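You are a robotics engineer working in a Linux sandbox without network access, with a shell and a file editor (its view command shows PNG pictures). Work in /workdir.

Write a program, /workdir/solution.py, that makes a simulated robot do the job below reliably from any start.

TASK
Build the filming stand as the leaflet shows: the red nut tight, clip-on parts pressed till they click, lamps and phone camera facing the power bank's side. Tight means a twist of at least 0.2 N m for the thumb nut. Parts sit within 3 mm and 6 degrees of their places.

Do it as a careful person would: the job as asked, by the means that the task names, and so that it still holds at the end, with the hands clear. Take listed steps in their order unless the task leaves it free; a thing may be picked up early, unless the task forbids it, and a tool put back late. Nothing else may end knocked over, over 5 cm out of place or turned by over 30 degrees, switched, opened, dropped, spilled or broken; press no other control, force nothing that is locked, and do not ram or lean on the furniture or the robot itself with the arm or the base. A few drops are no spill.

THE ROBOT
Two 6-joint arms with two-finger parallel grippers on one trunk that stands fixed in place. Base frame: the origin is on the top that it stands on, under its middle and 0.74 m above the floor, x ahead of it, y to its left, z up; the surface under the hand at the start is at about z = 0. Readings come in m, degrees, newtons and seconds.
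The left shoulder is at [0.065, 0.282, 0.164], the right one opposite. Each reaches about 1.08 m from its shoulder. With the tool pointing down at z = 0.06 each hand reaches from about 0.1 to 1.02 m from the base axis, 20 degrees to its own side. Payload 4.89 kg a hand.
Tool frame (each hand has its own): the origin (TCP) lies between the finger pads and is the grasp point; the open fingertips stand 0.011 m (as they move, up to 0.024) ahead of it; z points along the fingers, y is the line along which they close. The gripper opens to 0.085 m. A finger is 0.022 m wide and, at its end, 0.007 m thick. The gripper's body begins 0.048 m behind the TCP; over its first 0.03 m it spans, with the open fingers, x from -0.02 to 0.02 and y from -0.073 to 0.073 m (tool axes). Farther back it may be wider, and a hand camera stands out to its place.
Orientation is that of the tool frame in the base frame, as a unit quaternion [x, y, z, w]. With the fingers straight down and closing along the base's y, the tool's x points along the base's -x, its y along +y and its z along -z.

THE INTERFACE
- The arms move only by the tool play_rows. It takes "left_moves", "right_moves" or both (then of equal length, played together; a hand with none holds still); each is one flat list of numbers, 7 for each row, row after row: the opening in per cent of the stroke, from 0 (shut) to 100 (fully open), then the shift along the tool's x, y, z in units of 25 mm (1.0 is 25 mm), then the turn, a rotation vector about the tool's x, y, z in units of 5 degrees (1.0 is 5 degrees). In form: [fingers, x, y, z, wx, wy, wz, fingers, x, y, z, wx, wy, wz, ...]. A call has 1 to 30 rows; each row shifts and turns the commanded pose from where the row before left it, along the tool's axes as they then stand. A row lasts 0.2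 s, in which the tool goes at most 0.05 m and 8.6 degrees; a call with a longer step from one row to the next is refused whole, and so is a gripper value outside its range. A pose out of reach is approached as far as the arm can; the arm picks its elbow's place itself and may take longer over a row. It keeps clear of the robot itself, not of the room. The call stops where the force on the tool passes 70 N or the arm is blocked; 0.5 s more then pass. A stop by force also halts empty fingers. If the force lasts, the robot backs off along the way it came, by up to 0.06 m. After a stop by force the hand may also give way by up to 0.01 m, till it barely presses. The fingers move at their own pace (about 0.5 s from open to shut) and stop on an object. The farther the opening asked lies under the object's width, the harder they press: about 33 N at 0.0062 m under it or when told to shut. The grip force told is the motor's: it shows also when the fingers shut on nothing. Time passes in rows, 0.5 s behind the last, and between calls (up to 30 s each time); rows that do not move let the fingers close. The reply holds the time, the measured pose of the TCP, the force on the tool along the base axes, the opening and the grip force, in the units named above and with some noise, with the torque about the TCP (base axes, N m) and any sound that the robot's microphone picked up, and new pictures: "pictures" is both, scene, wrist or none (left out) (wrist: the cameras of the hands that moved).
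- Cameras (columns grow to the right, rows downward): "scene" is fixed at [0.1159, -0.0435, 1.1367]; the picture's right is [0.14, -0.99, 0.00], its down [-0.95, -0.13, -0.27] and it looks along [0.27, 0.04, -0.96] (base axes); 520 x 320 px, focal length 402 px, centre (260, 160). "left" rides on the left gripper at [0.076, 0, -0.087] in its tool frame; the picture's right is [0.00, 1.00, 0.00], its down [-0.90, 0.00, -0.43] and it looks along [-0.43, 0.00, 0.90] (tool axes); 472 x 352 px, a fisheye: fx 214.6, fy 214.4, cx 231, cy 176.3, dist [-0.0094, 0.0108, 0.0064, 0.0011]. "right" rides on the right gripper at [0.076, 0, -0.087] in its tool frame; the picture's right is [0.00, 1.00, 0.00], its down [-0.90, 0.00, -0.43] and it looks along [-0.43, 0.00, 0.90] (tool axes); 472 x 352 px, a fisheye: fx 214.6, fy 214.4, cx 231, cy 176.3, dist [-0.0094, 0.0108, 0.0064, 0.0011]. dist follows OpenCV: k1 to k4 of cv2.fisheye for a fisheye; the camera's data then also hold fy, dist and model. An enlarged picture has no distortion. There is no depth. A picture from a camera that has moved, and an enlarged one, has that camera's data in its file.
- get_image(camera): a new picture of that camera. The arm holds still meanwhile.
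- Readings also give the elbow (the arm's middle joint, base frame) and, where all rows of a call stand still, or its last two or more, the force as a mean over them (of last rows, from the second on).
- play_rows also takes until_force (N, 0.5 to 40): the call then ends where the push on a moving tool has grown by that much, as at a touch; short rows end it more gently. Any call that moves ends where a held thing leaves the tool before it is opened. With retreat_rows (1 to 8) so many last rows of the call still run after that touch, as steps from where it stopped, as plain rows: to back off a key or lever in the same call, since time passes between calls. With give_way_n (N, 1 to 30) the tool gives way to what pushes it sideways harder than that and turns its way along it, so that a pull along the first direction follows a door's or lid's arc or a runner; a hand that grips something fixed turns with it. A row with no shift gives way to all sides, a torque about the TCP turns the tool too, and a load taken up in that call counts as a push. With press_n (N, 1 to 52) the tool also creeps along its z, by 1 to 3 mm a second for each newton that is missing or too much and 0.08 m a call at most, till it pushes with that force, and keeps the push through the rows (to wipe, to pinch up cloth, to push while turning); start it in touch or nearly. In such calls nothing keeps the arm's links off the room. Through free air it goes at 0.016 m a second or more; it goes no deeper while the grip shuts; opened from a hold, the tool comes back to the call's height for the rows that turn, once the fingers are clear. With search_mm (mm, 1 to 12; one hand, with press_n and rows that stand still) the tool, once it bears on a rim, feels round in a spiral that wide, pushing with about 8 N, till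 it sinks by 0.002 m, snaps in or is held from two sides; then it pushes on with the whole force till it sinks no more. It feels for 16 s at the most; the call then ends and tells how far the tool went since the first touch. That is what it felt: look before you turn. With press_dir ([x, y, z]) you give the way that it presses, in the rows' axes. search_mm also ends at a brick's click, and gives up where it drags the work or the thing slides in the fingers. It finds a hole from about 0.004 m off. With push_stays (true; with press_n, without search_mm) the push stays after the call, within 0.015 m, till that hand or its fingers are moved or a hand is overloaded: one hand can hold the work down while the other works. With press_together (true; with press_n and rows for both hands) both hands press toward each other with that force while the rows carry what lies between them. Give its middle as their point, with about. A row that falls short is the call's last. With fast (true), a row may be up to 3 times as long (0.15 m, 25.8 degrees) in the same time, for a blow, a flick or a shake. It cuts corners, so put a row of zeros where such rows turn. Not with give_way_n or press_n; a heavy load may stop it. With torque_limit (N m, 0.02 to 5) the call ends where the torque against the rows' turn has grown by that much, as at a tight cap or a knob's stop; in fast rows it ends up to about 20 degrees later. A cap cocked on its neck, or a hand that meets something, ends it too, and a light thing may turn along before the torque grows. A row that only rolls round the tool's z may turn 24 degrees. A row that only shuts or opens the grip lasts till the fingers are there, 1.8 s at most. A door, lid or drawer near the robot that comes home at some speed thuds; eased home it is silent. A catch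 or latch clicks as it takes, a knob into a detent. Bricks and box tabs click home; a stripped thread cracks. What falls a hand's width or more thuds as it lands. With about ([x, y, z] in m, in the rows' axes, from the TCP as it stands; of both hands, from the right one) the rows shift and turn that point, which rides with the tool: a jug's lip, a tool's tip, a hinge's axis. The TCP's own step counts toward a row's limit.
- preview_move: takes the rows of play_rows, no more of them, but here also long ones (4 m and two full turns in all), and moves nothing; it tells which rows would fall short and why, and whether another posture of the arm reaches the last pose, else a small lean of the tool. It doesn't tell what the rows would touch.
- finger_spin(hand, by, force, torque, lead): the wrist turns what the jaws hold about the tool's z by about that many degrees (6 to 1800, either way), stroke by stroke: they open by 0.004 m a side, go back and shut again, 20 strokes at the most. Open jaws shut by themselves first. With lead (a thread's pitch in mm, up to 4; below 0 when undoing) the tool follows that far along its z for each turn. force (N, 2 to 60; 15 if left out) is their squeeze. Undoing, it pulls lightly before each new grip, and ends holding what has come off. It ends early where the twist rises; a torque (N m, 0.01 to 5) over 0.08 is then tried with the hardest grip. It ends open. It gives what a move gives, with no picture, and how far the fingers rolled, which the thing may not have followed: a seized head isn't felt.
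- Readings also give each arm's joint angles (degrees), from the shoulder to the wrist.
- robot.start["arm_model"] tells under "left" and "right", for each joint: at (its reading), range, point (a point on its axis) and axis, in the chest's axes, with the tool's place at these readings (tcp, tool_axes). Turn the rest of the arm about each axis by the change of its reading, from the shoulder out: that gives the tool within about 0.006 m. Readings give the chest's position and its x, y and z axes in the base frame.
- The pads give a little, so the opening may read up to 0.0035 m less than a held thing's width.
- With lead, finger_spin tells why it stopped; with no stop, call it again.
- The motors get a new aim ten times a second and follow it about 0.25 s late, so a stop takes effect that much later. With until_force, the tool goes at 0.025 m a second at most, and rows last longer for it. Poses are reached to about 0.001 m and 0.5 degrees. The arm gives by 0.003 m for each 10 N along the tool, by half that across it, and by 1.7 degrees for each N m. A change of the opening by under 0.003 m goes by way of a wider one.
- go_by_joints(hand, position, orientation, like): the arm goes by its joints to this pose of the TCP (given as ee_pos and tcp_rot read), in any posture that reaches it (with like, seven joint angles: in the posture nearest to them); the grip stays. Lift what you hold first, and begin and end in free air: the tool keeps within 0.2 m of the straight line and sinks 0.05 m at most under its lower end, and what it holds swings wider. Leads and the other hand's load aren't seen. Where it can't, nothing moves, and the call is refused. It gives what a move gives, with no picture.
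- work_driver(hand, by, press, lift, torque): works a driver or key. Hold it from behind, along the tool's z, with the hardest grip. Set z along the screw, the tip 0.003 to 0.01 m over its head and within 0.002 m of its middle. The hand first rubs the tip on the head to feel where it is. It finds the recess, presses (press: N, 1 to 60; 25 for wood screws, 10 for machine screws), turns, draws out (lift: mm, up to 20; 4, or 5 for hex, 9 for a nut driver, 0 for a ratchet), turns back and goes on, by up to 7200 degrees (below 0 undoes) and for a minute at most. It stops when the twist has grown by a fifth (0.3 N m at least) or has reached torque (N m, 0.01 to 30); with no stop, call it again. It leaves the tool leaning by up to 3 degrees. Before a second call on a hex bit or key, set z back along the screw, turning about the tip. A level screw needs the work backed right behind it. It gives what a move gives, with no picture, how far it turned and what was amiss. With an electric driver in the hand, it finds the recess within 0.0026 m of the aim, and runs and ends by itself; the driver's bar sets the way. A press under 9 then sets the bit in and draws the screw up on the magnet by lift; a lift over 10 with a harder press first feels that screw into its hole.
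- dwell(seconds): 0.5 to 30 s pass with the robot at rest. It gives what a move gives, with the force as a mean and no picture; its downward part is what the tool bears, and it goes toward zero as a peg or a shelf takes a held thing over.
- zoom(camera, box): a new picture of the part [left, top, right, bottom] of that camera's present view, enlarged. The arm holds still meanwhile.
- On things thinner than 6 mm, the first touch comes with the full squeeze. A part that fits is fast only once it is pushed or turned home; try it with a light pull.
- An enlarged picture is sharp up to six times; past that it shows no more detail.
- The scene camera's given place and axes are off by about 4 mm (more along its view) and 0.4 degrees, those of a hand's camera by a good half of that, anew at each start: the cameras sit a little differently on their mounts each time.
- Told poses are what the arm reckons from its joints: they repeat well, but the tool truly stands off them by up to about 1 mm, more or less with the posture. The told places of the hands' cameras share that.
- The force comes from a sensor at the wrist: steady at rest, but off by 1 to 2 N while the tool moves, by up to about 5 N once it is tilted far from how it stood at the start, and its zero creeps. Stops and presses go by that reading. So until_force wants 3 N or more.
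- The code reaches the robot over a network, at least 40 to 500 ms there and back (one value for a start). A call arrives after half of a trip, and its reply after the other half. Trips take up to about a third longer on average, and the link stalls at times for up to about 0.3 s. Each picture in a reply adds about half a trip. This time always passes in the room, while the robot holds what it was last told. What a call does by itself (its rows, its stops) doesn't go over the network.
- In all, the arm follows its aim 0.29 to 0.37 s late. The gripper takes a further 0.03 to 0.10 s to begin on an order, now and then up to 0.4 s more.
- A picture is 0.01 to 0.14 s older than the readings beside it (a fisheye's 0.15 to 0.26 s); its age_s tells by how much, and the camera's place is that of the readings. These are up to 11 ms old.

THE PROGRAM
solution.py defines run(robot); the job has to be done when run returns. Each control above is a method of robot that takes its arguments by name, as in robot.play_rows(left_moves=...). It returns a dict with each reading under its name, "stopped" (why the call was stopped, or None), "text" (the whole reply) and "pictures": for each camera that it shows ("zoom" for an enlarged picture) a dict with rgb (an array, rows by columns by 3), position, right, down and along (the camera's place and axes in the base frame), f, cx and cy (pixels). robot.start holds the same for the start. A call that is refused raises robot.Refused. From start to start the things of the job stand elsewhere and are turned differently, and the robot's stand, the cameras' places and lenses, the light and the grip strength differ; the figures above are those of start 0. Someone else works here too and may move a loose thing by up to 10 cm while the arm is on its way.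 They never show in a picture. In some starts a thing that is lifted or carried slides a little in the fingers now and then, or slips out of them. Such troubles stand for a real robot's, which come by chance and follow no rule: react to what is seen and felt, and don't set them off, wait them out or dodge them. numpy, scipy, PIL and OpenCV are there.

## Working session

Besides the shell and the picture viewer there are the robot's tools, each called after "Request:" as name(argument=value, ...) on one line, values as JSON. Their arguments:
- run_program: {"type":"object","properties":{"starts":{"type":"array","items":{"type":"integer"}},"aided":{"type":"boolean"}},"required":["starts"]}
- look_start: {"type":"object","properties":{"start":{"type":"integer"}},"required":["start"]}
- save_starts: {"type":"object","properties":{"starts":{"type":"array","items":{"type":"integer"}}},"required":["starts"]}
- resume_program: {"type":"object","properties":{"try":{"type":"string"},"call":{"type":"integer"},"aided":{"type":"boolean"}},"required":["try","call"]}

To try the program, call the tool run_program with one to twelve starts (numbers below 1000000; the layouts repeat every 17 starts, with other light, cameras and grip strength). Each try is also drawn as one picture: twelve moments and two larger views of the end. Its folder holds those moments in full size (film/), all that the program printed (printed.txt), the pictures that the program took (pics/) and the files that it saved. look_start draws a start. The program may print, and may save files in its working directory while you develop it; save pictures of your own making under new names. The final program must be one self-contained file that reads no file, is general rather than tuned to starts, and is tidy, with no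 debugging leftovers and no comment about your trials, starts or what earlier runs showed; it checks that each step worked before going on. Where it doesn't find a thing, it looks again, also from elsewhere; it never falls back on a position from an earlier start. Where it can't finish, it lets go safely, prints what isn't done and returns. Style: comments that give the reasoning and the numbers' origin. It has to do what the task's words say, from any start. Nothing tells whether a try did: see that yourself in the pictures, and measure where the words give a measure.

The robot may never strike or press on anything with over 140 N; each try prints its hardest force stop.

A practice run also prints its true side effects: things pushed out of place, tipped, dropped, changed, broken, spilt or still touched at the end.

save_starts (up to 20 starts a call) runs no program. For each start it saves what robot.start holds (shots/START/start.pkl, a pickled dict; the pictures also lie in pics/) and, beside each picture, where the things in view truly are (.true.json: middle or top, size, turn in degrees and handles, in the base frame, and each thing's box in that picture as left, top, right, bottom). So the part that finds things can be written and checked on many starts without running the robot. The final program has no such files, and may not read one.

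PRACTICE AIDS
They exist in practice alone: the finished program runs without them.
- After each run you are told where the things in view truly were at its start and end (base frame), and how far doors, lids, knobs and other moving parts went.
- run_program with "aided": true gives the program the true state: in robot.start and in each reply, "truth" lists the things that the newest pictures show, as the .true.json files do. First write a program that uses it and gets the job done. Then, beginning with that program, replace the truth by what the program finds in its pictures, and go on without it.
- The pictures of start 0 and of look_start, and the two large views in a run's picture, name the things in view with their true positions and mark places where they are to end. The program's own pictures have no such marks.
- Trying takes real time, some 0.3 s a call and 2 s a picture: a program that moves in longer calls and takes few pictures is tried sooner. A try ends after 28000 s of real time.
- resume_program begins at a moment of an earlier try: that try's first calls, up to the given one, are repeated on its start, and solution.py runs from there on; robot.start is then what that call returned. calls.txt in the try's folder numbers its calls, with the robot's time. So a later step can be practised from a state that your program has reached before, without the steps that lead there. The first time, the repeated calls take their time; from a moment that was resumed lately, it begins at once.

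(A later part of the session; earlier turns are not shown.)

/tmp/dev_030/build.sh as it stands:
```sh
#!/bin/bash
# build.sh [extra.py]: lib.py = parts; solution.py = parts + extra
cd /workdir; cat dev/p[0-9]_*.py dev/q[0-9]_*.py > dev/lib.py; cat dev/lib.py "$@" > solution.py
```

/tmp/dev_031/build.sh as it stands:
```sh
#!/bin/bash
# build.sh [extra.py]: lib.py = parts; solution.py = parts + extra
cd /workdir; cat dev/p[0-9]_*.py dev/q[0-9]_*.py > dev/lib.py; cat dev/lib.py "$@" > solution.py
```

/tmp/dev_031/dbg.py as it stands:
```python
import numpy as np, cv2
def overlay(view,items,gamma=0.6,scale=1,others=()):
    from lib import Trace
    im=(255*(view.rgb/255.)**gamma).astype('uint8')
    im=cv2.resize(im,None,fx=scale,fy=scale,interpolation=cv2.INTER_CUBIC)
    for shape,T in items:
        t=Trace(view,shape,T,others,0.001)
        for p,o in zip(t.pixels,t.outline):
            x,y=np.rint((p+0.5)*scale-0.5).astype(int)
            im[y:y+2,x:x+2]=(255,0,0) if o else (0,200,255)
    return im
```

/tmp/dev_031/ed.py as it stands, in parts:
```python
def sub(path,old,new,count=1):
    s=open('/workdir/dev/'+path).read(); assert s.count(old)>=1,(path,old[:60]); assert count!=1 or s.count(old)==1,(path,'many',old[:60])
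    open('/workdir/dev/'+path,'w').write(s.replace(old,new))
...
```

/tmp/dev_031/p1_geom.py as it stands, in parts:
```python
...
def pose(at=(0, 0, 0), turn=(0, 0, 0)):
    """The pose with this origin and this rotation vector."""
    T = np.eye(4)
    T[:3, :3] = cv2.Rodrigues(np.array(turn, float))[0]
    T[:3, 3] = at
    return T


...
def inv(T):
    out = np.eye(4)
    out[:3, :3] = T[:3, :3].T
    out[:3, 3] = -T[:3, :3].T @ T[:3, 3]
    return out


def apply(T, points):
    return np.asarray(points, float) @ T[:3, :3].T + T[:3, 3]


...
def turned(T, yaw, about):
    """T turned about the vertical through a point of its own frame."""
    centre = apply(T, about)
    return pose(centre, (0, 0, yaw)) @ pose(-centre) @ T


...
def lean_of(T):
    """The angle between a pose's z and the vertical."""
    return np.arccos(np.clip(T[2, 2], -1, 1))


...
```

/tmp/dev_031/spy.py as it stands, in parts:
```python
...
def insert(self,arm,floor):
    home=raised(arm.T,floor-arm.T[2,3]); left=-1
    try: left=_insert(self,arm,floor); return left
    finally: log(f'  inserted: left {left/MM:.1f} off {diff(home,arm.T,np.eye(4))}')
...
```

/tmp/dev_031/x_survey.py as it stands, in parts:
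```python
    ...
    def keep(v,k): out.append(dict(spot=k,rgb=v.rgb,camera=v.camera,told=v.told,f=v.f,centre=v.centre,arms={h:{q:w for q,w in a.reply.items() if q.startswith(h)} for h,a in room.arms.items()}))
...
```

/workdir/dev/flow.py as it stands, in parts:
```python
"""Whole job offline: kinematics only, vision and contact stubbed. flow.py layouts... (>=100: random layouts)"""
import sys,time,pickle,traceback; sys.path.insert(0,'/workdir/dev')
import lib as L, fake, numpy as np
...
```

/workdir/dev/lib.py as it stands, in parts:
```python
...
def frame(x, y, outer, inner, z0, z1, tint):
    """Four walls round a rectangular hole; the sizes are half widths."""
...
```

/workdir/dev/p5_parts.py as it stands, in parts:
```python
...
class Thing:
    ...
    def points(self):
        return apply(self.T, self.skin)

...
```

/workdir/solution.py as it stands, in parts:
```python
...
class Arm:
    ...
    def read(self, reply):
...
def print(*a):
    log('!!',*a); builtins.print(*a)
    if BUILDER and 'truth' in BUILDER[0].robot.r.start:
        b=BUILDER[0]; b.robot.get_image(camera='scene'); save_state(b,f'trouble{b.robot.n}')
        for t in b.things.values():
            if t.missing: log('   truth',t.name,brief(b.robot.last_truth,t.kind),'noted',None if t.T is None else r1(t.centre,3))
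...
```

```bash
cd /workdir; cat dev/p1_geom.py | head -c 9000; grep -n "lean_of\|\.doubt\|framed\|\.local\|turned(" dev/*.py | grep -v "^dev/lib.py" | head -c 4000
```

```text
import collections
import functools
import itertools
import re

import cv2
import numpy as np
from scipy.spatial import ConvexHull
from scipy.spatial.distance import cdist
from scipy.spatial.transform import Rotation

MM = 0.001
DEG = np.pi / 180
HANDS = ("left", "right")


class Trouble(Exception):
    """A step did not work out; the text says what was seen or felt."""


class NoWay(Trouble):
    """No clear way was found."""


class Hopeless(Trouble):
    """All that could be tried has been."""


# ----------------------------------------------------------------------------
# Poses: 4 x 4 matrices
# ----------------------------------------------------------------------------

def pose(at=(0, 0, 0), turn=(0, 0, 0)):
    """The pose with this origin and this rotation vector."""
    T = np.eye(4)
    T[:3, :3] = cv2.Rodrigues(np.array(turn, float))[0]
    T[:3, 3] = at
    return T


def flat(x, y, z=0.0, yaw=0.0):
    return pose((x, y, z), (0, 0, yaw))


def inv(T):
    out = np.eye(4)
    out[:3, :3] = T[:3, :3].T
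    out[:3, 3] = -T[:3, :3].T @ T[:3, 3]
    return out


def apply(T, points):
    return np.asarray(points, float) @ T[:3, :3].T + T[:3, 3]


def moved(T, by):
    """T shifted along the base axes."""
    return pose(by) @ T


def raised(T, by):
    return moved(T, (0, 0, by))


def turned(T, yaw, about):
    """T turned about the vertical through a point of its own frame."""
    centre = apply(T, about)
    return pose(centre, (0, 0, yaw)) @ pose(-centre) @ T


def turn_of(T):
    return Rotation.from_matrix(T[:3, :3]).as_rotvec()


def yaw_of(T):
    return np.arctan2(T[1, 0], T[0, 0])


def lean_of(T):
    """The angle between a pose's z and the vertical."""
    return np.arccos(np.clip(T[2, 2], -1, 1))


def apart(A, B):
    """Distance and angle between two poses."""
    return np.linalg.norm(A[:3, 3] - B[:3, 3]), np.linalg.norm(turn_of(inv(A) @ B))


def between(A, B, s):
    T = A @ pose(turn=s * turn_of(inv(A) @ B))
    T[:3, 3] = (1 - s) * A[:3, 3] + s * B[:3, 3]
    return T


def unit(v):
    return v / np.maximum(np.linalg.norm(v, axis=-1, keepdims=True), 1e-12)


def tool_down(at, yaw=0.0, tilt=0.0):
    """A tool pose with the fingers down. At yaw 0 the camera is on the -x side;
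    a tilt swings the fingers away from the camera, about the closing line."""
    return pose(at, (0, 0, yaw)) @ pose(turn=(0, np.pi - tilt, 0))


dev/det1.py:21:        f=settle(th,turned(W,turn,shape.centre),near,others,0.007)
dev/drops.py:27:        d=np.linalg.norm(cen-t['centre'])/MM; a=lean_of(T)/DEG
dev/measure.py:61:            for t in F.traces: obs.append((j,v,t.local,t.pixels+t.gap[:,None]*t.normal,t.normal,t.sure*t.weight*(abs(t.gap)<3),t.scale))
dev/old_find.py:115:            start = turned(T @ inv(rests[0]) @ rest, turn, shape.centre)
dev/old_view.py:128:        self.framed = int(keep.sum())
dev/old_view.py:130:        self.local, self.points, self.pixels = local[keep], points[keep], pixels[keep]
dev/old_view.py:265:        self.doubt = np.sqrt(np.diag(np.linalg.inv(normal)))
dev/oldlib.py:63:def turned(T, yaw, about):
dev/oldlib.py:77:def lean_of(T):
dev/oldlib.py:398:        self.framed = int(keep.sum())
dev/oldlib.py:400:        self.local, self.points, self.pixels = local[keep], points[keep], pixels[keep]
dev/oldlib.py:535:        self.doubt = np.sqrt(np.diag(np.linalg.inv(normal)))
dev/oldlib.py:1164:                    pixels = t.view.project(apply(thing.T @ flat(x[6], x[7], 0, x[8]), t.local),
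dev/oldlib.py:1289:            start = turned(T @ inv(rests[0]) @ rest, turn, shape.centre)
dev/p1_geom.py:65:def turned(T, yaw, about):
dev/p1_geom.py:79:def lean_of(T):
dev/p3_view.py:165:        self.framed = int(keep.sum())
dev/p3_view.py:167:        self.local, self.points, self.pixels = local[keep], points[keep], pixels[keep]
dev/p3_view.py:303:        self.doubt = np.sqrt(np.diag(np.linalg.inv(normal)))
dev/p8_find.py:83:            evidence, framed = clue.rate(R[near], at[near], count)
dev/p8_find.py:85:            views[near] += framed
dev/slides.py:19:        if np.linalg.norm(e)>2.5 or abs((t.get('tilt') or 0)-lean_of(r['before'])/DEG)>2.5: print(d[-11:],r['k'],r['name'],np.round(e,1),'tilt',t.get('tilt'),'noted',round(lean_of(r['before'])/DEG),'tool tilt',round(np.arccos(-r['axes'][2,2].clip(-1,1))/DEG))
dev/spy.py:80:    msg=f"  spot {thing.name} {r1(merit,2)} {len(views)}v {ok} {r1(thing.centre,3) if ok else ''} yaw {yaw_of(thing.T)/DEG if ok else 0:.0f} lean {lean_of(thing.T)/DEG if ok else 0:.0f}"
dev/x_drop.py:47:            log(f'DROP {name} u{u:.2f} from',r1(th.centre,3),f'lean {lean_of(th.T)/DEG:.0f}','to',t and (t['centre'],t['yaw'],t.get('tilt'),t['foot_top_z']),len(views))
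```

```bash
cd /workdir; dev/build.sh; cat > /tmp/unused.py <<'E'
import ast,collections,re
src=open('/workdir/solution.py').read()
t=ast.parse(src)
loads=collections.Counter()
for n in ast.walk(t):
    if isinstance(n,ast.Name) and isinstance(n.ctx,ast.Load): loads[n.id]+=1
    if isinstance(n,ast.Attribute) and isinstance(n.ctx,ast.Load): loads['.'+n.attr]+=1
for n in t.body:
    if isinstance(n,(ast.FunctionDef,ast.ClassDef)) and not loads[n.name]: print('top',n.name)
    if isinstance(n,ast.Assign):
        for x in ast.walk(n):
            if isinstance(x,ast.Name) and isinstance(x.ctx,ast.Store) and not loads[x.id]: print('const',x.id)
    if isinstance(n,(ast.Import,ast.ImportFrom)):
        for a in n.names:
            if not loads[a.asname or a.name]: print('import',a.name)
    if isinstance(n,ast.ClassDef):
        for m in n.body:
            if isinstance(m,ast.FunctionDef) and not m.name.startswith('__') and not loads['.'+m.name]: print('method',n.name,m.name)
for n in ast.walk(t):
    if isinstance(n,ast.Attribute) and isinstance(n.ctx,ast.Store) and not loads['.'+n.attr]: print('attr',n.attr,n.lineno)
    if isinstance(n,ast.FunctionDef):
        st={x.id for x in ast.walk(n) if isinstance(x,ast.Name) and isinstance(x.ctx,ast.Store)}
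        ld={x.id for x in ast.walk(n) if isinstance(x,ast.Name) and isinstance(x.ctx,ast.Load)}
        for v in st-ld-{'_'}: print('local',n.name,v)
        for a in n.args.args:
            if a.arg not in ld and a.arg!='self': print('arg',n.name,a.arg)
# undefined
import builtins
defined=set(dir(builtins))
for n in ast.walk(t):
    if isinstance(n,(ast.FunctionDef,ast.ClassDef)): defined.add(n.name)
    if isinstance(n,ast.Name) and isinstance(n.ctx,ast.Store): defined.add(n.id)
    if isinstance(n,ast.arg): defined.add(n.arg)
    if isinstance(n,(ast.Import,ast.ImportFrom)):
        for a in n.names: defined.add(a.asname or a.name)
    if isinstance(n,ast.ExceptHandler) and n.name: defined.add(n.name)
for k in loads:
    if not k.startswith('.') and k not in defined: print('UNDEFINED',k)
L=src.split('\n'); print(len(L), 'lines; >130:',sum(len(l)>130 for l in L),'>140:',sum(len(l)>140 for l in L), 'max',max(map(len,L)))
E
python3 /tmp/unused.py; sed -n 150,175p dev/p3_view.py; sed -n 290,311p dev/p3_view.py
```

```text
top lean_of
attr framed 443
attr doubt 581
attr local 445
2589 lines; >130: 12 >140: 0 max 138


class Trace:
    """A shape's visible edge points in one view, and how strong an edge the
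    picture shows at each distance across them."""

    def __init__(self, view, shape, T, others, span):
        self.view = view
        local, tangent, outline = shape.edges(apply(inv(T), view.eye))
        points = apply(T, local)
        pixels = view.project(points)
        along = view.project(points + MM * tangent @ T[:3, :3].T) - pixels
        self.scale = view.f / np.linalg.norm(apply(T, shape.centre) - view.eye)  # pixels per m
        length = np.linalg.norm(along, axis=1) / (self.scale * MM)
        keep = view.inside(pixels) & (length > 0.3)
        self.framed = int(keep.sum())
        keep[keep] = ~view.blocked(points[keep], others)
        self.local, self.points, self.pixels = local[keep], points[keep], pixels[keep]
        self.outline = outline[keep]
        along = unit(along[keep])
        self.normal = along[:, ::-1] * (1, -1)
        # Foreshortened edges and creases say less than outlines seen square on.
        self.weight = np.minimum(length[keep], 1) * np.where(self.outline, 1.0, 0.5)
        self.radius = int(np.clip(span * self.scale, 3, 90)) + 1
        across = np.arange(-self.radius - 1, self.radius + 2)[None, :, None] * self.normal[:, None]
        run = min(2.0, 0.6 * MM * self.scale)
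            weights.append(trace.sure * trace.weight)
            widths.append(np.full(len(trace.gap), tolerance / trace.scale))
        if not rows:
            self.score = self.support = self.seen = 0.0
            return
        J, gap, weight, width = (np.concatenate(c) for c in (rows, gaps, weights, widths))
        step = np.zeros(len(self.spans))
        for _ in range(4):
            # Neighbouring points share their errors, so each counts as good to 3 widths only.
            w = weight / (1 + ((gap - J @ step) / width) ** 2) ** 2 / (3 * width) ** 2
            normal = J.T @ (w[:, None] * J) + stiff
            step = np.linalg.solve(normal, J.T @ (w * gap) - stiff @ self.gone)
        self._step(step)
        self.doubt = np.sqrt(np.diag(np.linalg.inv(normal)))
        full = np.concatenate([t.weight for t in self.traces])
        on_edge = weight * np.exp(-0.5 * ((gap - J @ step) / width) ** 2)
        self.score = float(on_edge.sum() / full.sum())
        self.support = float((on_edge @ J[:, :2] ** 2 / (full @ J[:, :2] ** 2)).min())
        self.seen = max(len(t.points) / len(self.shape.edges(apply(inv(self.T), t.view.eye))[0])
                        for t in self.traces)
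```

```bash
cd /workdir; grep -n "\.local\b\|\.framed\|\.doubt" dev/lv.py dev/spy.py dev/dbg.py dev/flow.py dev/fake.py dev/recover.py dev/x_run.py dev/x_drop2.py | head -c 1500
cat > /tmp/e1.py <<'E'
import sys; sys.path.insert(0,'/workdir/dev')
from ed import sub,cut
sub('p1_geom.py','''def turned(T, yaw, about):
    """T turned about the vertical through a point of its own frame."""
    centre = apply(T, about)
    return pose(centre, (0, 0, yaw)) @ pose(-centre) @ T


''','')
sub('p1_geom.py','''def lean_of(T):
    """The angle between a pose's z and the vertical."""
    return np.arccos(np.clip(T[2, 2], -1, 1))


''','')
sub('p3_view.py','''        self.framed = int(keep.sum())
''','')
sub('p3_view.py','self.local, self.points, self.pixels = local[keep], points[keep], pixels[keep]','self.points, self.pixels = points[keep], pixels[keep]')
sub('p3_view.py','''        self.doubt = np.sqrt(np.diag(np.linalg.inv(normal)))
''','')
E
python3 /tmp/e1.py; head -20 dev/spy.py; cat dev/p5_parts.py | head -c 12000
```

```text
# ---------------- development only ----------------
import pickle, time, traceback
LOG=open('log.txt','w'); REC=open('rec.pkl','wb'); T0=time.time(); VERBOSE=[False]; LIMIT=[3600,2600]
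def log(*a):
    LOG.write(' '.join(map(str,a))+'\n'); LOG.flush()
def rec(**k): pickle.dump(k,REC); REC.flush()
def r1(v,k=1): return np.round(np.asarray(v,float),k).tolist()
def things_of(t): return sum([v if isinstance(v,list) else v['things'] for v in t.values()],[]) if isinstance(t,dict) else t
class Spy:
    def __init__(s,robot):
        s.r=robot; s.start=robot.start; s.Refused=robot.Refused; s.n=0; s.last_truth=[]; s.note(robot.start); s.keys=set(robot.start)
        rec(kind='start',start={k:v for k,v in robot.start.items()})
    def note(s,reply):
        if reply.get('truth'): s.last_truth=things_of(reply['truth'])
    def __getattr__(s,name):
        f=getattr(s.r,name)
        def call(**k):
            if time.time()-T0>LIMIT[0] or s.n>LIMIT[1]: raise TimeoutError(f'{time.time()-T0:.0f}s {s.n} calls')
            r=f(**k); s.n+=1; s.note(r)
            o={a:(r1(b,2) if isinstance(b,(list,tuple,np.ndarray,float)) else b) for a,b in k.items() if not a.endswith('moves')}
# ----------------------------------------------------------------------------
# The kit. Sizes are in mm, measured in close-ups of the parts. Each part's frame
# has z up from its underside and its front (the power bank's side) towards -y.
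# ----------------------------------------------------------------------------

def both_sides(x0, x1, *rest):
    return [box(-x1, -x0, *rest), box(x0, x1, *rest)]


SHAPES = {
    "foot": Shape([box(-85, 85, -68, 68, 0, 16, "dark", 1.0)]
                  + frame(0, 30, (16.7, 16.7), (10.6, 10.6), 16, 40, "dark")
                  + frame(0, -36, (51, 27), (47.1, 23.2), 16, 23, "dark"), spacing=2.5),
    "power bank": Shape([box(-46, 46, -22, 22, 0, 22, "yellow", 2.0), box(-29, 29, -3.5, 3.5, 21, 22.05, "label")]),
    "column": Shape([box(-18, 18, -18, 18, 106, 110, "metal", 0.4), box(-6.9, 6.9, -6.9, 6.9, 110, 117.5, "metal", 1.2),
                     disc(0, 0, 3.8, 117.5, 126.3, "pale"), disc(0, 0, 3.8, 126.3, 128, "pale", 2.7),
                     box(-10, 10, -10, 10, 0, 106, "pale", 0.8)]),
    "bar": Shape(both_sides(7.3, 150, -28, 28, 0, 8, "dark", 0.4)
                 + [box(-7.3, 7.3, -28, 6.7, 0, 8, "dark", 0.4), box(-7.3, 7.3, 21.3, 28, 0, 8, "dark", 0.4),
                    box(-20, 20, -20, -14, 8, 18, "bright", 1.2), disc(60, 15, 4, 8, 19, "bright")]
                 + both_sides(114, 130, -2, 6, 8, 18, "bright", 1.2), spacing=2.0),
    "nut": Shape([disc(0, 0, 13.15, 0, 10.8, "red")], [bore(0, 0, 4.1, 10.8), bore(0, 0, 4.1, 0, -1)], 1.0),
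    "cradle": Shape([box(-36, 36, -10, 10, 10, 15, "dark"), box(-36, 36, -10, -4.3, 15, 31, "dark"),
                     box(-36, 36, 4.3, 10, 15, 31, "dark")] + frame(0, 0, (36, 10), (20.3, 3.3), 0, 10, "dark")),
    "microphone": Shape([disc(0, 0, 12.8, 0, 12.6, "dark"), disc(0, 0, 7.85, 12.6, 56, "pale"),
                         disc(0, 0, 7.95, 56, 73, "dark"), disc(0, 0, 7.95, 73, 75, "dark", 6)], spacing=1.2),
    "lamp": Shape([box(-17, 17, -13, 13, 0, 12, "dark"), box(-27, 27, -13, 13, 12, 66, "dark"),
                   box(-27, 27, -20.6, -13, 12, 16.5, "dark"), box(-23, 23, -13.05, -12, 17, 63, "bright")]
                  + both_sides(23.7, 27, -17.2, -13, 16.5, 60.3, "dark")
                  + both_sides(19.1, 27, -20.6, -17.2, 16.5, 60.3, "dark")),
    "windshield": Shape([disc(0, 0, 16, 0, 26, "green")] + dome(16, 26, "green"), [bore(0, 0, 9, 0, -1)], 1.2),
    "blue filter": Shape([box(-23, 23, -1.5, 1.5, 0, 68, "blue", 0.5)]),
    "orange filter": Shape([box(-23, 23, -1.5, 1.5, 0, 68, "orange", 0.5)]),
    "phone": Shape([box(-68, 68, -4, 4, 0, 66, "purple", 1.5), box(-63, 63, 3, 4.05, 5, 61, "glass"),
                    box(-55, -46, -4.05, -3, 46.5, 55.5, "glass"), box(-42, -33, -4.05, -3, 46.5, 55.5, "glass")]),
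    "block": Shape([box(-120, 120, -50, 50, 0, 10, "wood")]
                   + frame(-35, 29, (75, 11), (68.7, 4.8), 10, 26, "wood")
                   + frame(-79.5, -31, (30.5, 8), (24, 2.3), 10, 26, "wood")
                   + frame(2.5, -31, (30.5, 8), (24, 2.3), 10, 26, "wood")
                   + frame(91.5, 0, (19, 19), (11, 11), 10, 28, "wood"), spacing=3.0),
    "bar rest": Shape(both_sides(84, 96, -35, 35, 0, 12, "wood") + [box(-84, 84, -6, 6, 0, 6, "wood")], spacing=2.0),
    # The leaflet leans; the two finished stands printed at its foot serve to find it.
    "leaflet": Shape([box(25, 179, 36, 62, -3, 0.3, "ink", 0), box(59, 145, 10, 74, -3, 0.3, "ink", 0),
                      box(-141, -60, 52, 72, -3, 0.05, "ink"), box(-125, -80, 15, 29, -3, 0.05, "ink"),
                      box(-210, 210, 0, 322, -3, 0, "pale"), box(-200, 200, 30, 310, -20, -3, "pale")], spacing=4.0),
}

# How things stand at the start, where that isn't simply upright on the table. The block's
# floor is 10 mm up, and it has a socket for the column. The bar lies on its 12 mm high rest, or with one edge on it.
THIN = ("phone", "blue filter", "orange filter")  # these can't stand by themselves
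RESTS = {"leaflet": [pose(turn=(55 * DEG, 0, 0))], **{name: [flat(0, 0, 0.01)] for name in THIN},
         "column": [np.eye(4), flat(0, 0, 0.01)],
         "bar": [flat(0, 0, 0.011)] + [pose((0, 0, 0.008), (roll * DEG, 0, 0)) for roll in (-15, 15)]}

# The leaflet's steps in order: the part, its host, its place on that, how deep the two engage,
# and whether it clips on. Bank and column are one step; the column would be in the hand's way.
# Left and right are as the leaflet shows them, from the power bank's side.
Step = collections.namedtuple("Step", "host place depth clips")
STEPS = {name: Step(host, np.array(place) * MM, depth * MM, clips) for name, host, place, depth, clips in (
    ("power bank", "foot", (0, -36, 16), 7, False),
    ("column", "foot", (0, 30, 16), 24, True),
    ("bar", "column", (0, -14, 110), 18, False),
    ("nut", "bar", (0, 14, 8), 10, False),
    ("cradle", "bar", (0, -17, 8), 10, True),
    ("microphone", "bar", (60, 15, 8), 12, True),
    ("left lamp", "bar", (-122, 2, 8), 10, True),
    ("right lamp", "bar", (122, 2, 8), 10, True),
    ("windshield", "microphone", (0, 0, 51), 24, True),
    ("blue filter", "left lamp", (0, -15.1, 16.5), 50, False),
    ("orange filter", "right lamp", (0, -15.1, 16.5), 50, False),
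    ("phone", "cradle", (0, 0, 15), 16, False))}
NAMES = ["leaflet", "foot", "block", "bar rest", *STEPS]

# The robot's middle post with its plate, and the pole that leans back from it
POST = [(Shape([disc(0, 0, 48, 0, 90, "dark"), box(-115, 75, -28, 28, 88, 112, "dark")]), np.eye(4)),
        (Shape([disc(0, 0, 18, 0, 950, "dark")]), pose((-0.004, 0, 0.1), (0, -13.2 * DEG, 0)))]

STROKE = 0.085


def fingertip(opening):
    """How far the fingertips stand ahead of the TCP: 11 mm when open, more as
    the 57.5 mm links, 37 mm out and 44 mm forward when open, swing in."""
    out = 0.037 - (STROKE - opening) / 2
    return 0.011 + np.sqrt(0.0575 ** 2 - out ** 2) - 0.044


@functools.cache
def gripper(width):
    """The gripper at an opening in whole mm (tool frame, from pictures by the
    other hand): its shape, and points on it to test for collisions."""
    y, tip = width / 2, fingertip(width * MM) / MM
    finger = [(11, y, y + 7.5, tip - 37.5, tip), (8, y + 7.5, y + 13.5, tip - 38, tip - 6),
              (15, y + 1, y + 22, tip - 52, tip - 37.5), (12, y + 18, y + 33, tip - 60, tip - 42),
              (12, (y + 18 + 52) / 2, (y + 33 + 69) / 2, -72, tip - 56), (12, 42, 69, -92, -64),
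              (20, (y + 7) / 2, max(y + 10, 21), -66, tip - 50)]
    fingers = [box(-x, x, *sorted((way * a, way * b)), z0, z1, "dark")
               for x, a, b, z0, z1 in finger for way in (-1, 1)]
    body = [box(-20, 20, -24, 24, -66, -48, "dark"), box(-20, 20, -42, 42, -97, -66, "dark"),
            disc(0, 0, 38, -165, -95, "dark"), box(-56, -30, -15, 15, -123, -82, "dark")]
    camera = [box(38, 70, -5, 5, -126, -100, "dark"), box(62, 100, -15, 15, -118, -82, "dark")]
    points = np.vstack([Shape(fingers[:4]).skin(0.005), Shape(fingers[4:] + body + camera).skin(0.014)])
    return Shape(fingers + body), points


def kind_of(name):
    return "lamp" if name.endswith("lamp") else name


@functools.cache
def assembly(base, *names):
    """The shape of a thing with these parts mounted on it, in the leaflet's order."""
    if not names:
        return SHAPES[kind_of(base)]
    places, solids = {base: np.zeros(3)}, []
    for name in names:
        places[name] = places[STEPS[name].host] + STEPS[name].place
    for name, place in places.items():
        solids += [dict(s, lo=s["lo"] + place, hi=s["hi"] + place) for s in SHAPES[kind_of(name)].solids]
    return Shape(solids, spacing=2.0)


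class Thing:
    """Something on the table, if wanted as one with these parts on it. T is where it was last
    seen or put, missing whether it has to be looked for, host the thing that it is mounted on."""

    def __init__(self, name, *mounted):
        self.name, self.kind = name, kind_of(name)
        self.shape = assembly(name, *mounted)
        self.skin = self.shape.skin(0.006)
        self.T = self.host = None
        self.missing = True
        self.misses = []  # for each grip on it that failed, its width and how steep the fingers stood

    @property
    def points(self):
        return apply(self.T, self.skin)

    @property
    def centre(self):
        return apply(self.T, self.shape.centre)
```

```bash
cd /workdir; cat dev/q2_build.py | head -c 29000
```

```text
# ----------------------------------------------------------------------------
# Building the stand
# ----------------------------------------------------------------------------

ABOVE = 0.025    # a part is brought this far over its seat's rim for the last look
PITCH = 0.00125  # the stud's thread is M8; six turns take the nut down by 7.6 mm
TIGHT = 0.25     # N m: a quarter more than asked, and about what the pads can hold
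TIGHT_ENOUGH = 0.22  # what is asked, and the sensor's noise
DRAG = 0.8 * DEG  # tightening the nut drags the bar round by so much within its play
OVERSHOOT = 0.012  # a part that has sunk so far past its seat has missed it
TRIES = 12
# The sockets' 1 mm chamfers catch a part within 1.4 mm; these shifts (mm) cover all up to 4 mm.
PECKS = [(0, 1.2), (0, -1.2), (1.8, 0), (-1.8, 0), (1.5, 2.2), (-1.5, -2.2), (1.5, -2.2), (-1.5, 2.2),
         (3.4, 0.6), (-3.4, -0.6), (0, 3.4), (0, -3.4)]


class Builder:
    def __init__(self, robot):
        self.robot, self.room = robot, Room(robot)
        self.scout, self.things = Scout(self.room), self.room.things
        self.faults = []  # what could not be done as asked
        self.twist = 0.0  # the most that the nut has taken

    def seat(self, thing):
        """Where a part belongs; its host need not be in place yet."""
        step = STEPS[thing.name]
        host = self.things[step.host]
        ahead = flat(0, 0, 0, DRAG * (thing.name == "bar"))
        return (host.T if host.host or host.name == "foot" else self.seat(host)) @ ahead @ pose(step.place)

    def perch(self, thing):
        """How far over its seat a part is if it is engaged with that, or else None."""
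        seat = self.seat(thing)
        off = thing.centre - apply(seat, thing.shape.centre)
        lined_up = np.hypot(*off[:2]) < 0.006 and min(apart(S, thing.T)[1] for S in likenesses(thing, seat)) < 17 * DEG
        return off[2] if lined_up and -0.005 < off[2] < STEPS[thing.name].depth - 1.2 * MM else None

    def clicks(self, since=-1):
        """How many catches are shut, by what was heard: each snaps shut and pops
        open. Or the most that were shut at once since so many sounds had been heard."""
        return np.cumsum([0] + [(sound == "snap") - (sound == "pop") for sound in self.room.sounds])[since:].max()

    def catches(self):
        """How many should be shut."""
        return sum(step.clips for name, step in STEPS.items() if self.things[name].host)

    # ---- Taking a part, changing the grip on it and putting it down

    def to_seat(self, thing):
        lift = STEPS[thing.name].depth + ABOVE
        return lambda arm, G, width: berths(self.room, arm, thing, self.seat(thing), G, width, lift)

    def direct(self, thing, source, most=np.inf):
        """Plans from a pose to the part's seat, with grips that cost no more than
        the most. The wrist can only spin a nut that it holds upright."""
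        choices = [grip for grip in grips(thing.kind) if grip.cost <= (0 if thing.kind == "nut" else most)]
        return plans(self.room, thing, source, choices, self.to_seat(thing))

    def spots(self, thing, rest=np.eye(4)):
        bar = self.things["bar"]
        return free_spots(self.room, thing, apply(self.seat(bar), bar.skin), rest)

    def handovers(self, arm, thing, G, width, any_grip):
        """Ways to pass a part on to a grip with which the other hand can mount it, or else to any."""
        def serves(grip):
            return any_grip or self.to_seat(thing)(self.room.other(arm), grip.G, grip.width)

        return relays(self.room, arm, thing, G, width, serves)

    def ways(self, thing, direct):
        """Plans to pick a part up: to take it straight to its seat, to stand it
        on the open table first, or to pass it on to the other hand."""
        def to_table(arm, G, width):
            return next(filter(None, (berths(self.room, arm, thing, spot, G, width, LIFT) for spot in spots)), [])

        def to_hand(arm, G, width, any_grip):
            found = itertools.islice(self.handovers(arm, thing, G, width, any_grip), 1)
            return [(0, T, arm.linkage.joints(T @ G)) for _, T, _ in found]

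        yield from itertools.islice(self.direct(thing, thing.T, 5), 8 * direct)
        choices, spots = grips(thing.kind) + pinches(thing), [] if thing.kind in THIN else self.spots(thing)[:72:3]
        yield from itertools.islice(plans(self.room, thing, thing.T, choices, to_table), 12)
        yield from itertools.islice(self.direct(thing, thing.T), 12 * direct)
        for any_grip in (False, True):
            yield from itertools.islice(plans(self.room, thing, thing.T, choices, functools.partial(to_hand, any_grip=any_grip)), 6)

    def take(self, thing, direct=True):
        """Pick a part up, and return the arm that holds it."""
        tried = []
        for arm, grip, A, B in self.ways(thing, direct):
            # Where there was no way, there is none close by either.
            if any(one is arm and (np.array(apart(T, A @ grip.G)) < (0.004, 5 * DEG)).all() for one, T in tried):
                continue
            tried.append((arm, A @ grip.G))
            arm.set_fingers(opened(grip.width))
            self.room.make_way(arm, [backed(S @ grip.G, d) for S in (A, B) for d in (0, STAND_OFF)], 2 * ARM_GAP)
            try:
                self.room.travel(arm, backed(A @ grip.G, STAND_OFF), then=[A @ grip.G])
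            except NoWay:
                continue
            thing.T = A
            if not self.scout.confirm(arm, thing):
                self.scout.give_up(thing)
                raise Trouble(f"the {thing.name} is no longer where it was")
            if apart(A, thing.T)[1] > 30 * DEG or access(self.room, arm, thing, thing.T, grip.G, grip.width, LIFT) < 0:
                raise Trouble(f"the {thing.name} stands otherwise than was planned for")
            self.grasp(arm, thing, grip)
            if self.perch(thing) is None:  # A part that is fast on the stand would lift that out of the foot.
                arm.go([raised(arm.aim, LIFT)], step=0.005)
            return arm
        self.shove(thing)
        raise Trouble(f"the {thing.name} had to be pushed to where a hand can get at it")

    def shove(self, thing):
        for arm, start, shift in itertools.islice(shoves(self.room, thing), 8):
            arm.set_fingers(0)
            try:
                self.room.travel(arm, backed(start, STAND_OFF), then=[start, moved(start, shift)])
            except NoWay:
                continue
            if not arm.follow([start], until_force=5) or apart(arm.T, start)[0] < 0.002:
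                arm.follow([moved(arm.aim, shift)], step=0.005, until_force=10)
            thing.T, thing.missing = moved(thing.T, arm.T[:3, 3] - start[:3, 3]), True
            arm.go([backed(arm.T, 0.04)], step=0.01)
            return
        raise Hopeless(f"no hand can get at the {thing.name}")

    def grasp(self, arm, thing, grip):
        """Go from the stand-off to the part and grip it."""
        at = thing.T @ grip.G
        # A filter that lies flat shows the pads less edge than the tool may stand off, so their tips are set to bear on the table.
        goal = raised(at, -0.0015 * (np.ptp(thing.points[:, 2]) < 0.005))
        arm.home_in(backed(goal, 0.04), (0, 0, 0), 0.6 * MM)
        if arm.follow([arm.aim @ inv(arm.T) @ goal], until_force=5) and apart(arm.T, goal)[0] > 1.5 * MM:
            arm.go([backed(arm.T, STAND_OFF)])
            raise self.miss(thing, grip, f"the fingers met something on the way to the {thing.name}")
        # They press their hardest at 6.2 mm under the width. Shutting on after a miss would drive their tips into the table.
        arm.set_fingers(grip.width - 0.0065 if grip.width > 0.01 else 0)
        arm.come_to_rest()
        width = arm.opening
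        if abs(width - grip.width) > min(0.002, grip.width / 2):
            self.let_go(arm, grip.width)
            raise self.miss(thing, grip, f"the fingers closed to {width / MM:.0f} mm at the {thing.name}")
        arm.set_fingers(0)
        # The pads have centred the part and squared it up.
        off = apply(inv(arm.T), at[:3, 3]) * (1, 0, 1)
        arm.load, arm.hold, arm.width, arm.tries = thing, pose(off) @ inv(grip.G), width, 2 * grip.firm

    @staticmethod
    def miss(thing, grip, why):
        """Note that a grip has failed, so that the part is looked for and another kind of pinch preferred."""
        thing.missing = True
        thing.misses.append((grip.width, (thing.T @ grip.G)[2, 2]))
        return Trouble(why)

    @staticmethod
    def let_go(arm, width, back=STAND_OFF):
        arm.load = None
        arm.set_fingers(opened(width))
        arm.go([backed(arm.aim, back)], step=0.015)

    def reachable(self, arm, goal, lift):
        """The poses like the goal to which the hand can bring its load, the easiest first."""
        found = berths(self.room, arm, arm.load, goal, inv(arm.hold), arm.width, lift)
        found.sort(key=lambda berth: berth[0] + np.abs(berth[2] - arm.q).max())
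        return (S for _, S, _ in found if roomy(self.room, arm, S @ inv(arm.hold), arm.width))

    def put_down(self, arm, rest=np.eye(4)):
        """Set the held part on the open table as in the rest pose, if possible where
        a plain grip leads on to its seat. False if there is no way."""
        thing, spots = arm.load, self.spots(arm.load, rest)[:72:3]
        goals = [(spot, S) for spot in spots for S in itertools.islice(self.reachable(arm, spot, LIFT), 1)]
        handy = (goal for goal in goals if any(True for _ in self.direct(thing, goal[0], 1)))
        for spot, S in itertools.islice(itertools.chain(handy, goals), 6):
            try:
                self.room.travel(arm, raised(S @ inv(arm.hold), LIFT), then=[S @ inv(arm.hold)])
            except NoWay:
                continue
            self.scout.look_in_hand(arm)
            arm.go([raised(S @ inv(arm.hold), 0.008)], step=0.01, until_force=5)
            arm.push(0.02, 3.5)
            self.let_go(arm, arm.width)
            thing.T = moved(spot, (thing.centre - apply(spot, thing.shape.centre)) * (1, 1, 0))
            return True
        return False

    def lay_down(self, arm):
        """Set the held part down on whichever face comes lowest with the fingers pointing down."""
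        rest = laid_level(arm.load, tool_down((0, 0, -1)) @ arm.hold)
        return self.put_down(arm, moved(rest, -apply(rest, arm.load.shape.centre) * (1, 1, 0)))

    def hand_over(self, arm):
        """Pass the held part on to the other hand; False if there is no way."""
        thing, other = arm.load, self.room.other(arm)
        ways = [itertools.islice(self.handovers(arm, thing, inv(arm.hold), arm.width, any_grip), 6) for any_grip in (False, True)]
        for grip, T, S in itertools.chain(*ways):
            other.set_fingers(opened(grip.width))
            try:
                self.room.travel(arm, T @ inv(arm.hold))
                self.room.travel(other, backed(S @ grip.G, WELL_BACK))
            except NoWay:
                continue
            if other.snag([backed(S @ grip.G, d) for d in (STAND_OFF, 0)]):
                continue
            self.scout.look_in_hand(arm)
            arm.hold = arm.hold @ inv(T) @ S
            thing.T = arm.T @ arm.hold
            other.go([backed(thing.T @ grip.G, STAND_OFF)], step=0.015)
            # The two arms' reckonings differ by up to 2 mm; the taker's own view settles that.
            free = freedoms(other.T, x=0.006, y=0.003, z=0.001)
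            fit = Fit(thing.shape, thing.T, self.scout.look(other, thing, thing.centre), free, self.room.around(thing))
            thing.T = fit.T if fit.support >= SHARP else thing.T
            try:
                self.grasp(other, thing, grip)
            except Trouble:
                other.go([backed(other.aim, WELL_BACK - STAND_OFF)], step=0.015)
                thing.missing = False
                arm.come_to_rest()
                raise
            self.let_go(arm, arm.width, WELL_BACK)
            other.come_to_rest()
            return True
        return False

    def unload(self, arm):
        """Let the held part down by feel just as it hangs: on the open table or, failing that, where the hand is."""
        thing, posture = arm.load, self.room.posture(arm)
        lowest = np.vstack([posture.hand, posture.cargo])[:, 2].min()
        for spot in self.spots(thing)[:72:6]:
            if self.scout.visit(arm, moved(arm.T, (*(spot[:3, 3] - thing.centre)[:2], 0.05 - lowest))):
                break
        arm.follow([raised(arm.aim, -0.4)], step=0.002, until_force=4)
        self.let_go(arm, arm.width)
        thing.missing = True
        return True

    def set_down(self, arm):
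        return arm.load.kind not in THIN and self.put_down(arm) or self.lay_down(arm) or self.unload(arm)

    def regrip(self, arm):
        """Give up a grip that is no good for mounting, for a better one if possible."""
        self.scout.look_in_hand(arm)
        if not (arm.load.kind not in THIN and self.put_down(arm) or self.hand_over(arm) or self.lay_down(arm)):
            self.unload(arm)

    # ---- Mounting a part

    def vantages(self, arm, over):
        """Poses beside the one over the seat from which the camera sees the seat past
        the held part, and from which the hand can slide across."""
        room, thing, things = self.room, arm.load, self.room.standing()
        host, _, depth, _ = STEPS[thing.name]
        seat = apply(self.seat(thing), [(0, 0, depth * k) for k in (0.5, 1)])
        across = unit(over[:3, 1] * (1, 1, 0))
        away = unit(np.cross(across, (0, 0, 1)))
        for back, side in ((25, 0), (0, 40), (0, -40), (45, 0), (25, 55), (25, -55), (0, 20), (0, -20), (0, 0)):
            T = moved(over, (back * away + side * across) * MM)
            in_view = [(thing.shape, T @ arm.hold), (gripper(round(arm.width / MM))[0], T)] + room.standing(self.things[host])
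            eye = apply(T, self.scout.eyes.in_tool[arm.hand][:3, 3])
            if (abs(side) + back < 25 or not hidden(eye, seat, in_view, 0.002).any()) and all(
                    room.gap(arm, room.posture(arm, between(T, over, s)), things) > 0.003 for s in (0, 0.5)):
                yield T

    def offer(self, arm, turn):
        """Bring the held part just over its seat, by a close look at both.
        Returns the tool's pose at which the part is home."""
        thing = arm.load
        host, depth = self.things[STEPS[thing.name].host], STEPS[thing.name].depth

        def home():
            return self.seat(thing) @ turn @ inv(arm.hold)

        looks = 0
        for T in itertools.islice(self.vantages(arm, raised(home(), depth + ABOVE)), 4):
            try:
                self.room.travel(arm, T, then=[raised(home(), depth), home()])
            except NoWay:
                continue
            looks += 1
            if self.scout.look_in_hand(arm) and self.scout.confirm(arm, host, apply(self.seat(thing), (0, 0, 0.7 * depth))):
                arm.go([raised(home(), depth + ABOVE)], step=0.01, settle=1)
                if not arm.follow([raised(home(), depth + 0.005)], step=0.002, until_force=4):
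                    arm.home_in(raised(home(), depth + 0.005), arm.hold[:3, 3], 0.3 * MM)
                    return home()
                # It has touched the rim early, so it has slid down in the fingers.
                arm.hold = inv(arm.T) @ raised(thing.T, home()[2, 3] + depth - arm.T[2, 3])
                arm.go([raised(arm.aim, ABOVE)], step=0.005)
                raise Trouble(f"the {thing.name} hangs lower than it seemed to")
        if not looks:
            raise NoWay(f"there is no clear way to the place of the {thing.name}")
        self.things["foot"].missing = True
        raise Trouble(f"the {thing.name} and its place can't be made out")

    def sink(self, arm, floor, due):
        """Let the hand down towards this height till so many catches are shut or it bears
        firmly, and ease off. Returns the height that was left, which is none after the click.

        A sideways push of a few newtons on the bar springs the column's catch, so the hand
        gives way to it between steps, by a little less than the arm's own 0.15 mm a newton."""
        arm.follow([arm.aim], settle=2)
        rest, touch, since = arm.force, 1.0, len(self.room.sounds)
        for _ in range(80):
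            left, felt = arm.T[2, 3] - floor, arm.force - rest
            # Should the column's catch have sprung meanwhile, the count stays short; then a click near home is the part's.
            clicking = left < 0.004 and due < np.inf
            clicked = self.clicks(since) >= due or clicking and "snap" in self.room.sounds[since:]
            if clicked or felt[2] > (16 if clicking else 7) or left < -OVERSHOOT:  # The catches take 3 to 8 N.
                break
            aside = moved(arm.aim, felt * (1, 1, 0) * 0.12 * MM * (np.hypot(*felt[:2]) > 1))
            if felt[2] > 2.5 or left < 0.003 or abs(left - touch) < 0.0015:
                arm.follow([raised(aside, -0.5 * MM)], settle=3)
            elif arm.follow([raised(aside, -min(0.007, left - 0.002))], step=0.5 * MM, settle=3, until_force=3.5):
                touch = arm.T[2, 3] - floor
                arm.follow([arm.aim], settle=2)
        arm.follow([raised(arm.aim, 0.25 * MM * max(felt[2] - 1, 0))])
        return 0.0 if clicked or self.clicks(since) >= due else left

    def insert(self, arm, floor):
        """Lower the part into its seat, where the tool is at this height, and press it till it clicks if it
        clips on. Where it lands on the rim it is lifted and tried a little to the side. Returns the height left."""
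        thing, step, aim = arm.load, STEPS[arm.load.name], arm.aim
        due = max(self.clicks(), self.catches()) + 1 if step.clips else np.inf
        # Home is nearer than half way to the lowest ledge, that of the power bank's pocket or the column's boss.
        # The nut sinks by 2.4 mm onto the stud's tip, and has to be turned from there. Thin parts drop in by themselves.
        near = {"nut": step.depth - 1.2 * MM, "power bank": 0.0035, "bar": 0.0035}.get(thing.name, step.depth / 3)
        near = min(step.depth - 0.003, 0.03) if thing.kind in THIN else near
        left = self.sink(arm, floor, due)
        if not -OVERSHOOT < left < near:  # It may have slid since the last look.
            hold = arm.hold
            self.scout.look_in_hand(arm)
            slid = (arm.T @ hold)[2, 3] - thing.T[2, 3]
            floor, left = floor + slid, left - slid
            if slid < -0.003:
                left = self.sink(arm, floor, due)
        pecks = list(PECKS)
        while left >= near and pecks:
            if thing.kind in THIN and self.in_slot(arm):
                return left
            arm.go([raised(arm.aim, floor + step.depth + 0.005 - arm.T[2, 3])], step=0.003)
            arm.follow([moved(raised(aim, arm.aim[2, 3] - aim[2, 3]), thing.T[:3, :2] @ pecks.pop(0) * MM)])
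            left = self.sink(arm, floor, due)
        if left >= near or left < -OVERSHOOT and thing.kind not in THIN:
            arm.go([raised(arm.aim, step.depth + ABOVE - min(left, 0))], step=0.005)
            raise Trouble(f"the {thing.name} stopped {left / MM:+.0f} mm from its seat")
        return left

    @staticmethod
    def in_slot(arm):
        """Whether a thin part that stopped early is home all the same, having slid down in the fingers. Lifted a
        little and wagged across by 1.5 mm each way, it then meets its slot's walls with about 2 N each."""
        aim, across, forces = raised(arm.aim, 0.002), arm.load.T[:3, 1], []
        for way in (0, 1, -1, 0):
            arm.follow([moved(aim, way * 0.0015 * across)], settle=3)
            forces.append(arm.force @ across)
        return forces[2] - forces[1] > 2.5

    def press(self, thing, due):
        """Push a mounted part home with the shut fingertips, on top of whatever sits on it."""
        room, found = self.room, []
        points = room.whole(thing).points
        top = (*thing.T[:2, 3], points[np.hypot(*(points - thing.T[:3, 3])[:, :2].T) < 0.008, 2].max())
        for arm, yaw, tilt in itertools.product(room.arms.values(), range(0, 360, 30), (0, 20, -20)):
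            at = tool_down(top, yaw * DEG, tilt * DEG) @ pose((-0.011 * np.sign(tilt), 0, -fingertip(0)))
            postures = [Posture(arm, raised(at, h), 0) for h in (0.004, 0.012, 0.05)]
            gaps = [room.gap(arm, posture, room.standing()) for posture in postures]
            if min(gaps) > 0.002:
                effort = np.abs(postures[0].q - arm.q).max() + abs(tilt) / 10 - min(gaps[1:]) / MM
                found.append((effort, arm, at))
        for _, arm, at in sorted(found, key=lambda way: way[0])[:12]:
            arm.set_fingers(0)
            if self.scout.visit(arm, raised(at, 0.05)):
                if not arm.follow([raised(at, 0.012)], step=0.005, until_force=5):
                    self.sink(arm, at[2, 3], due)
                arm.go([raised(arm.aim, 0.05)], step=0.01)
                return

    def secure(self, suspects):
        """If a catch has not been heard to shut, or has sprung, press these parts in turn."""
        for thing in suspects:
            if self.clicks() < self.catches() and thing.host and STEPS[thing.name].clips:
                self.press(thing, self.clicks() + 1)
        return self.clicks() >= self.catches()

    def screw_down(self, arm, home):
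        """Run the nut down in strokes of the wrist and tighten it. Returns the twist that it took."""
        arm.load, start, turns, twist = None, arm.T[:3, 3], 0.0, 0.0
        # Opened by more than 2.5 mm a side, the fingers' corners would catch the cradle's rail.
        opening = 0.032

        def leeway():
            return np.array(arm.reply[arm.hand + " joints allow a turn about the tool's z of"]) * DEG

        def grip_anew(back):
            """Returns the sensor's zero, as read with the fingers open."""
            # The commanded pose drifts by about 1 mm a stroke; the nut's place follows from the turns.
            arm.set_fingers(opening)
            arm.roll(back, 23 * DEG)
            place = (*start[:2], max(start[2] - turns * PITCH, home[2, 3]))
            arm.follow([moved(arm.aim, place - arm.T[:3, 3])], settle=2)
            zero = arm.twist
            arm.set_fingers(0)
            return zero

        def tighten():
            zero, most = grip_anew(min(leeway().max() - 150 * DEG, -DEG)), 0.0
            for k in range(30):
                arm.roll(2 * DEG, 2 * DEG)
                most = max(most, arm.twist - zero)
                if most > TIGHT or k > 8 and most < 0.05:  # the latter: the nut still runs free
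                    return most
            # A weak grip rides over the nut's ten corners; a brisk turn gives it less time to.
            return TIGHT if arm.roll(76 * DEG, 8 * DEG, torque_limit=TIGHT) and most > TIGHT / 2 else most

        while turns < 14 and twist < TIGHT_ENOUGH:
            before = arm.q[5]
            stopped = arm.roll(leeway().max() - 10 * DEG, 14 * DEG, PITCH, torque_limit=0.08)
            turns += max(abs(arm.q[5] - before) / (2 * np.pi), 0.2 * bool(stopped and turns > 6))
            twist = tighten() if stopped else 0.0
            if twist < TIGHT_ENOUGH:
                grip_anew(leeway().min() + 10 * DEG)
        # The twist turns the column by its play of 2 degrees and out of its catch in the foot.
        arm.roll(-2.5 * DEG, 2.5 * DEG)
        arm.push(0.006, 7)
        arm.set_fingers(opening)
        return twist

    def line_up(self, arm):
        """Bring the held part over its seat. Returns the tool's pose at which
        the part is home, or None if it can't be mounted with this grip."""
        thing, height = arm.load, self.perch(arm.load)
        off_axis = np.hypot(*arm.hold[:2, 3]) > MM or abs(arm.hold[2, 2]) < np.cos(5 * DEG)
        if not arm.tries or thing.kind == "nut" and off_axis and height is None:
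            return None
        arm.tries -= 1
        if height is not None:
            return raised(arm.T, -height)
        for S in itertools.islice(self.reachable(arm, self.seat(thing), STEPS[thing.name].depth + ABOVE), 3):
            try:
                return self.offer(arm, inv(self.seat(thing)) @ S)
            except NoWay:
                continue
        return None

    def install(self, arm, home):
        """Mount the part that is held over its seat, let go, and see that it stays there."""
        thing = arm.load
        left = self.insert(arm, home[2, 3])
        if thing.kind == "nut":
            self.room.make_way(arm, [home @ flat(0, 0, 0, a) for a in np.arange(0, 360, 30) * DEG])
            left, self.twist = 0.0, self.screw_down(arm, home)
        self.let_go(arm, arm.width)
        self.check(thing, arm if abs(left) < 0.002 else None)

    def check(self, thing, arm=None):
        """Press what hasn't clicked, and see that the part is in its place; by a glance first, if an arm stands over it."""
        thing.T, thing.host = self.seat(thing), self.things[STEPS[thing.name].host]
        self.secure([self.things["column"], thing])
        height = self.scout.height_over_seat(thing, arm)
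        if height is None:
            thing.host, thing.missing = None, True
            raise Trouble(f"the {thing.name} isn't seen in its place")
        if not self.is_home(thing, height):
            thing.host, thing.T = None, raised(thing.T, height)
            raise Trouble(f"the {thing.name} isn't fast, and stands {height / MM:.0f} mm over its seat")

    def is_home(self, thing, height):
        """Within the 3 mm that are allowed, less the 0.5 mm that a look may be off."""
        return height is not None and height < 0.0025 and (thing.kind != "nut" or self.twist > TIGHT_ENOUGH)

    def holder(self):
        return next((arm for arm in self.room.arms.values() if arm.load), None)

    def persist(self, thing, action):
        """Try an action on a part till it returns True, looking anew for what went missing."""
        for _ in range(TRIES):
            try:
                for other in (self.things["foot"], thing):
                    if other.missing:
                        self.scout.find(other)
                if action():
                    return
            except Hopeless:
                raise
            except Trouble as trouble:
                print(f"Trying again: {trouble}.")
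        raise Trouble(f"{TRIES} tries at the {thing.name} failed")

    def mount(self, thing):
        def action():
            if not self.holder():
                if self.is_home(thing, self.perch(thing)):
                    self.check(thing)
                    return True
                self.secure([self.things["column"]])
            arm = self.holder() or self.take(thing)
            home = self.line_up(arm)
            if home is None:
                self.regrip(arm)
            else:
                self.install(arm, home)
            return thing.host is not None

        self.persist(thing, action)

    def move_aside(self, thing):
        self.persist(thing, lambda: self.set_down(self.holder() or self.take(thing, direct=False)))

    def hemmed_in(self):
        """The loose parts that the stand, once it has grown, would leave no fair grip on."""
        loose = [self.things[name] for name in STEPS if not self.things[name].host]
        places, seats, found = [t.T for t in loose], [self.seat(t) for t in loose], []
        for thing, seat in zip(loose, seats):
            near = shape_gap(thing.shape, thing.T, self.things["bar"].points * (1, 1, 0), within=0.15) < 0.15
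            if near and self.things["bar"] in loose[:loose.index(thing)] and not any(True for _ in self.direct(thing, thing.T, 2)):
                found.append(thing)
            thing.T = seat
        for thing, place in zip(loose, places):
            thing.T = place
        return [thing for thing in found if thing.kind not in THIN]

    def build(self):
        self.scout.survey()
        for name in STEPS:
            if name == "bar":
                for thing in self.hemmed_in():
                    self.move_aside(thing)
            if not self.things[name].host:
                self.mount(self.things[name])
        if not self.secure([self.things[name] for name in STEPS]):
            self.faults.append("not every catch was heard to shut")

    def stand_clear(self, arm):
        """Set down whatever the hand still holds, and take it away."""
        if arm.load:
            self.set_down(arm)
        self.room.park(arm)


def run(robot):
    builder = Builder(robot)
    for task in (builder.build, *(functools.partial(builder.stand_clear, arm) for arm in builder.room.arms.values())):
        try:
            task()
        except (Trouble, robot.Refused) as trouble:
            builder.faults.append(str(trouble))
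    left = [f"the {name} isn't mounted" for name in STEPS if not bu
```

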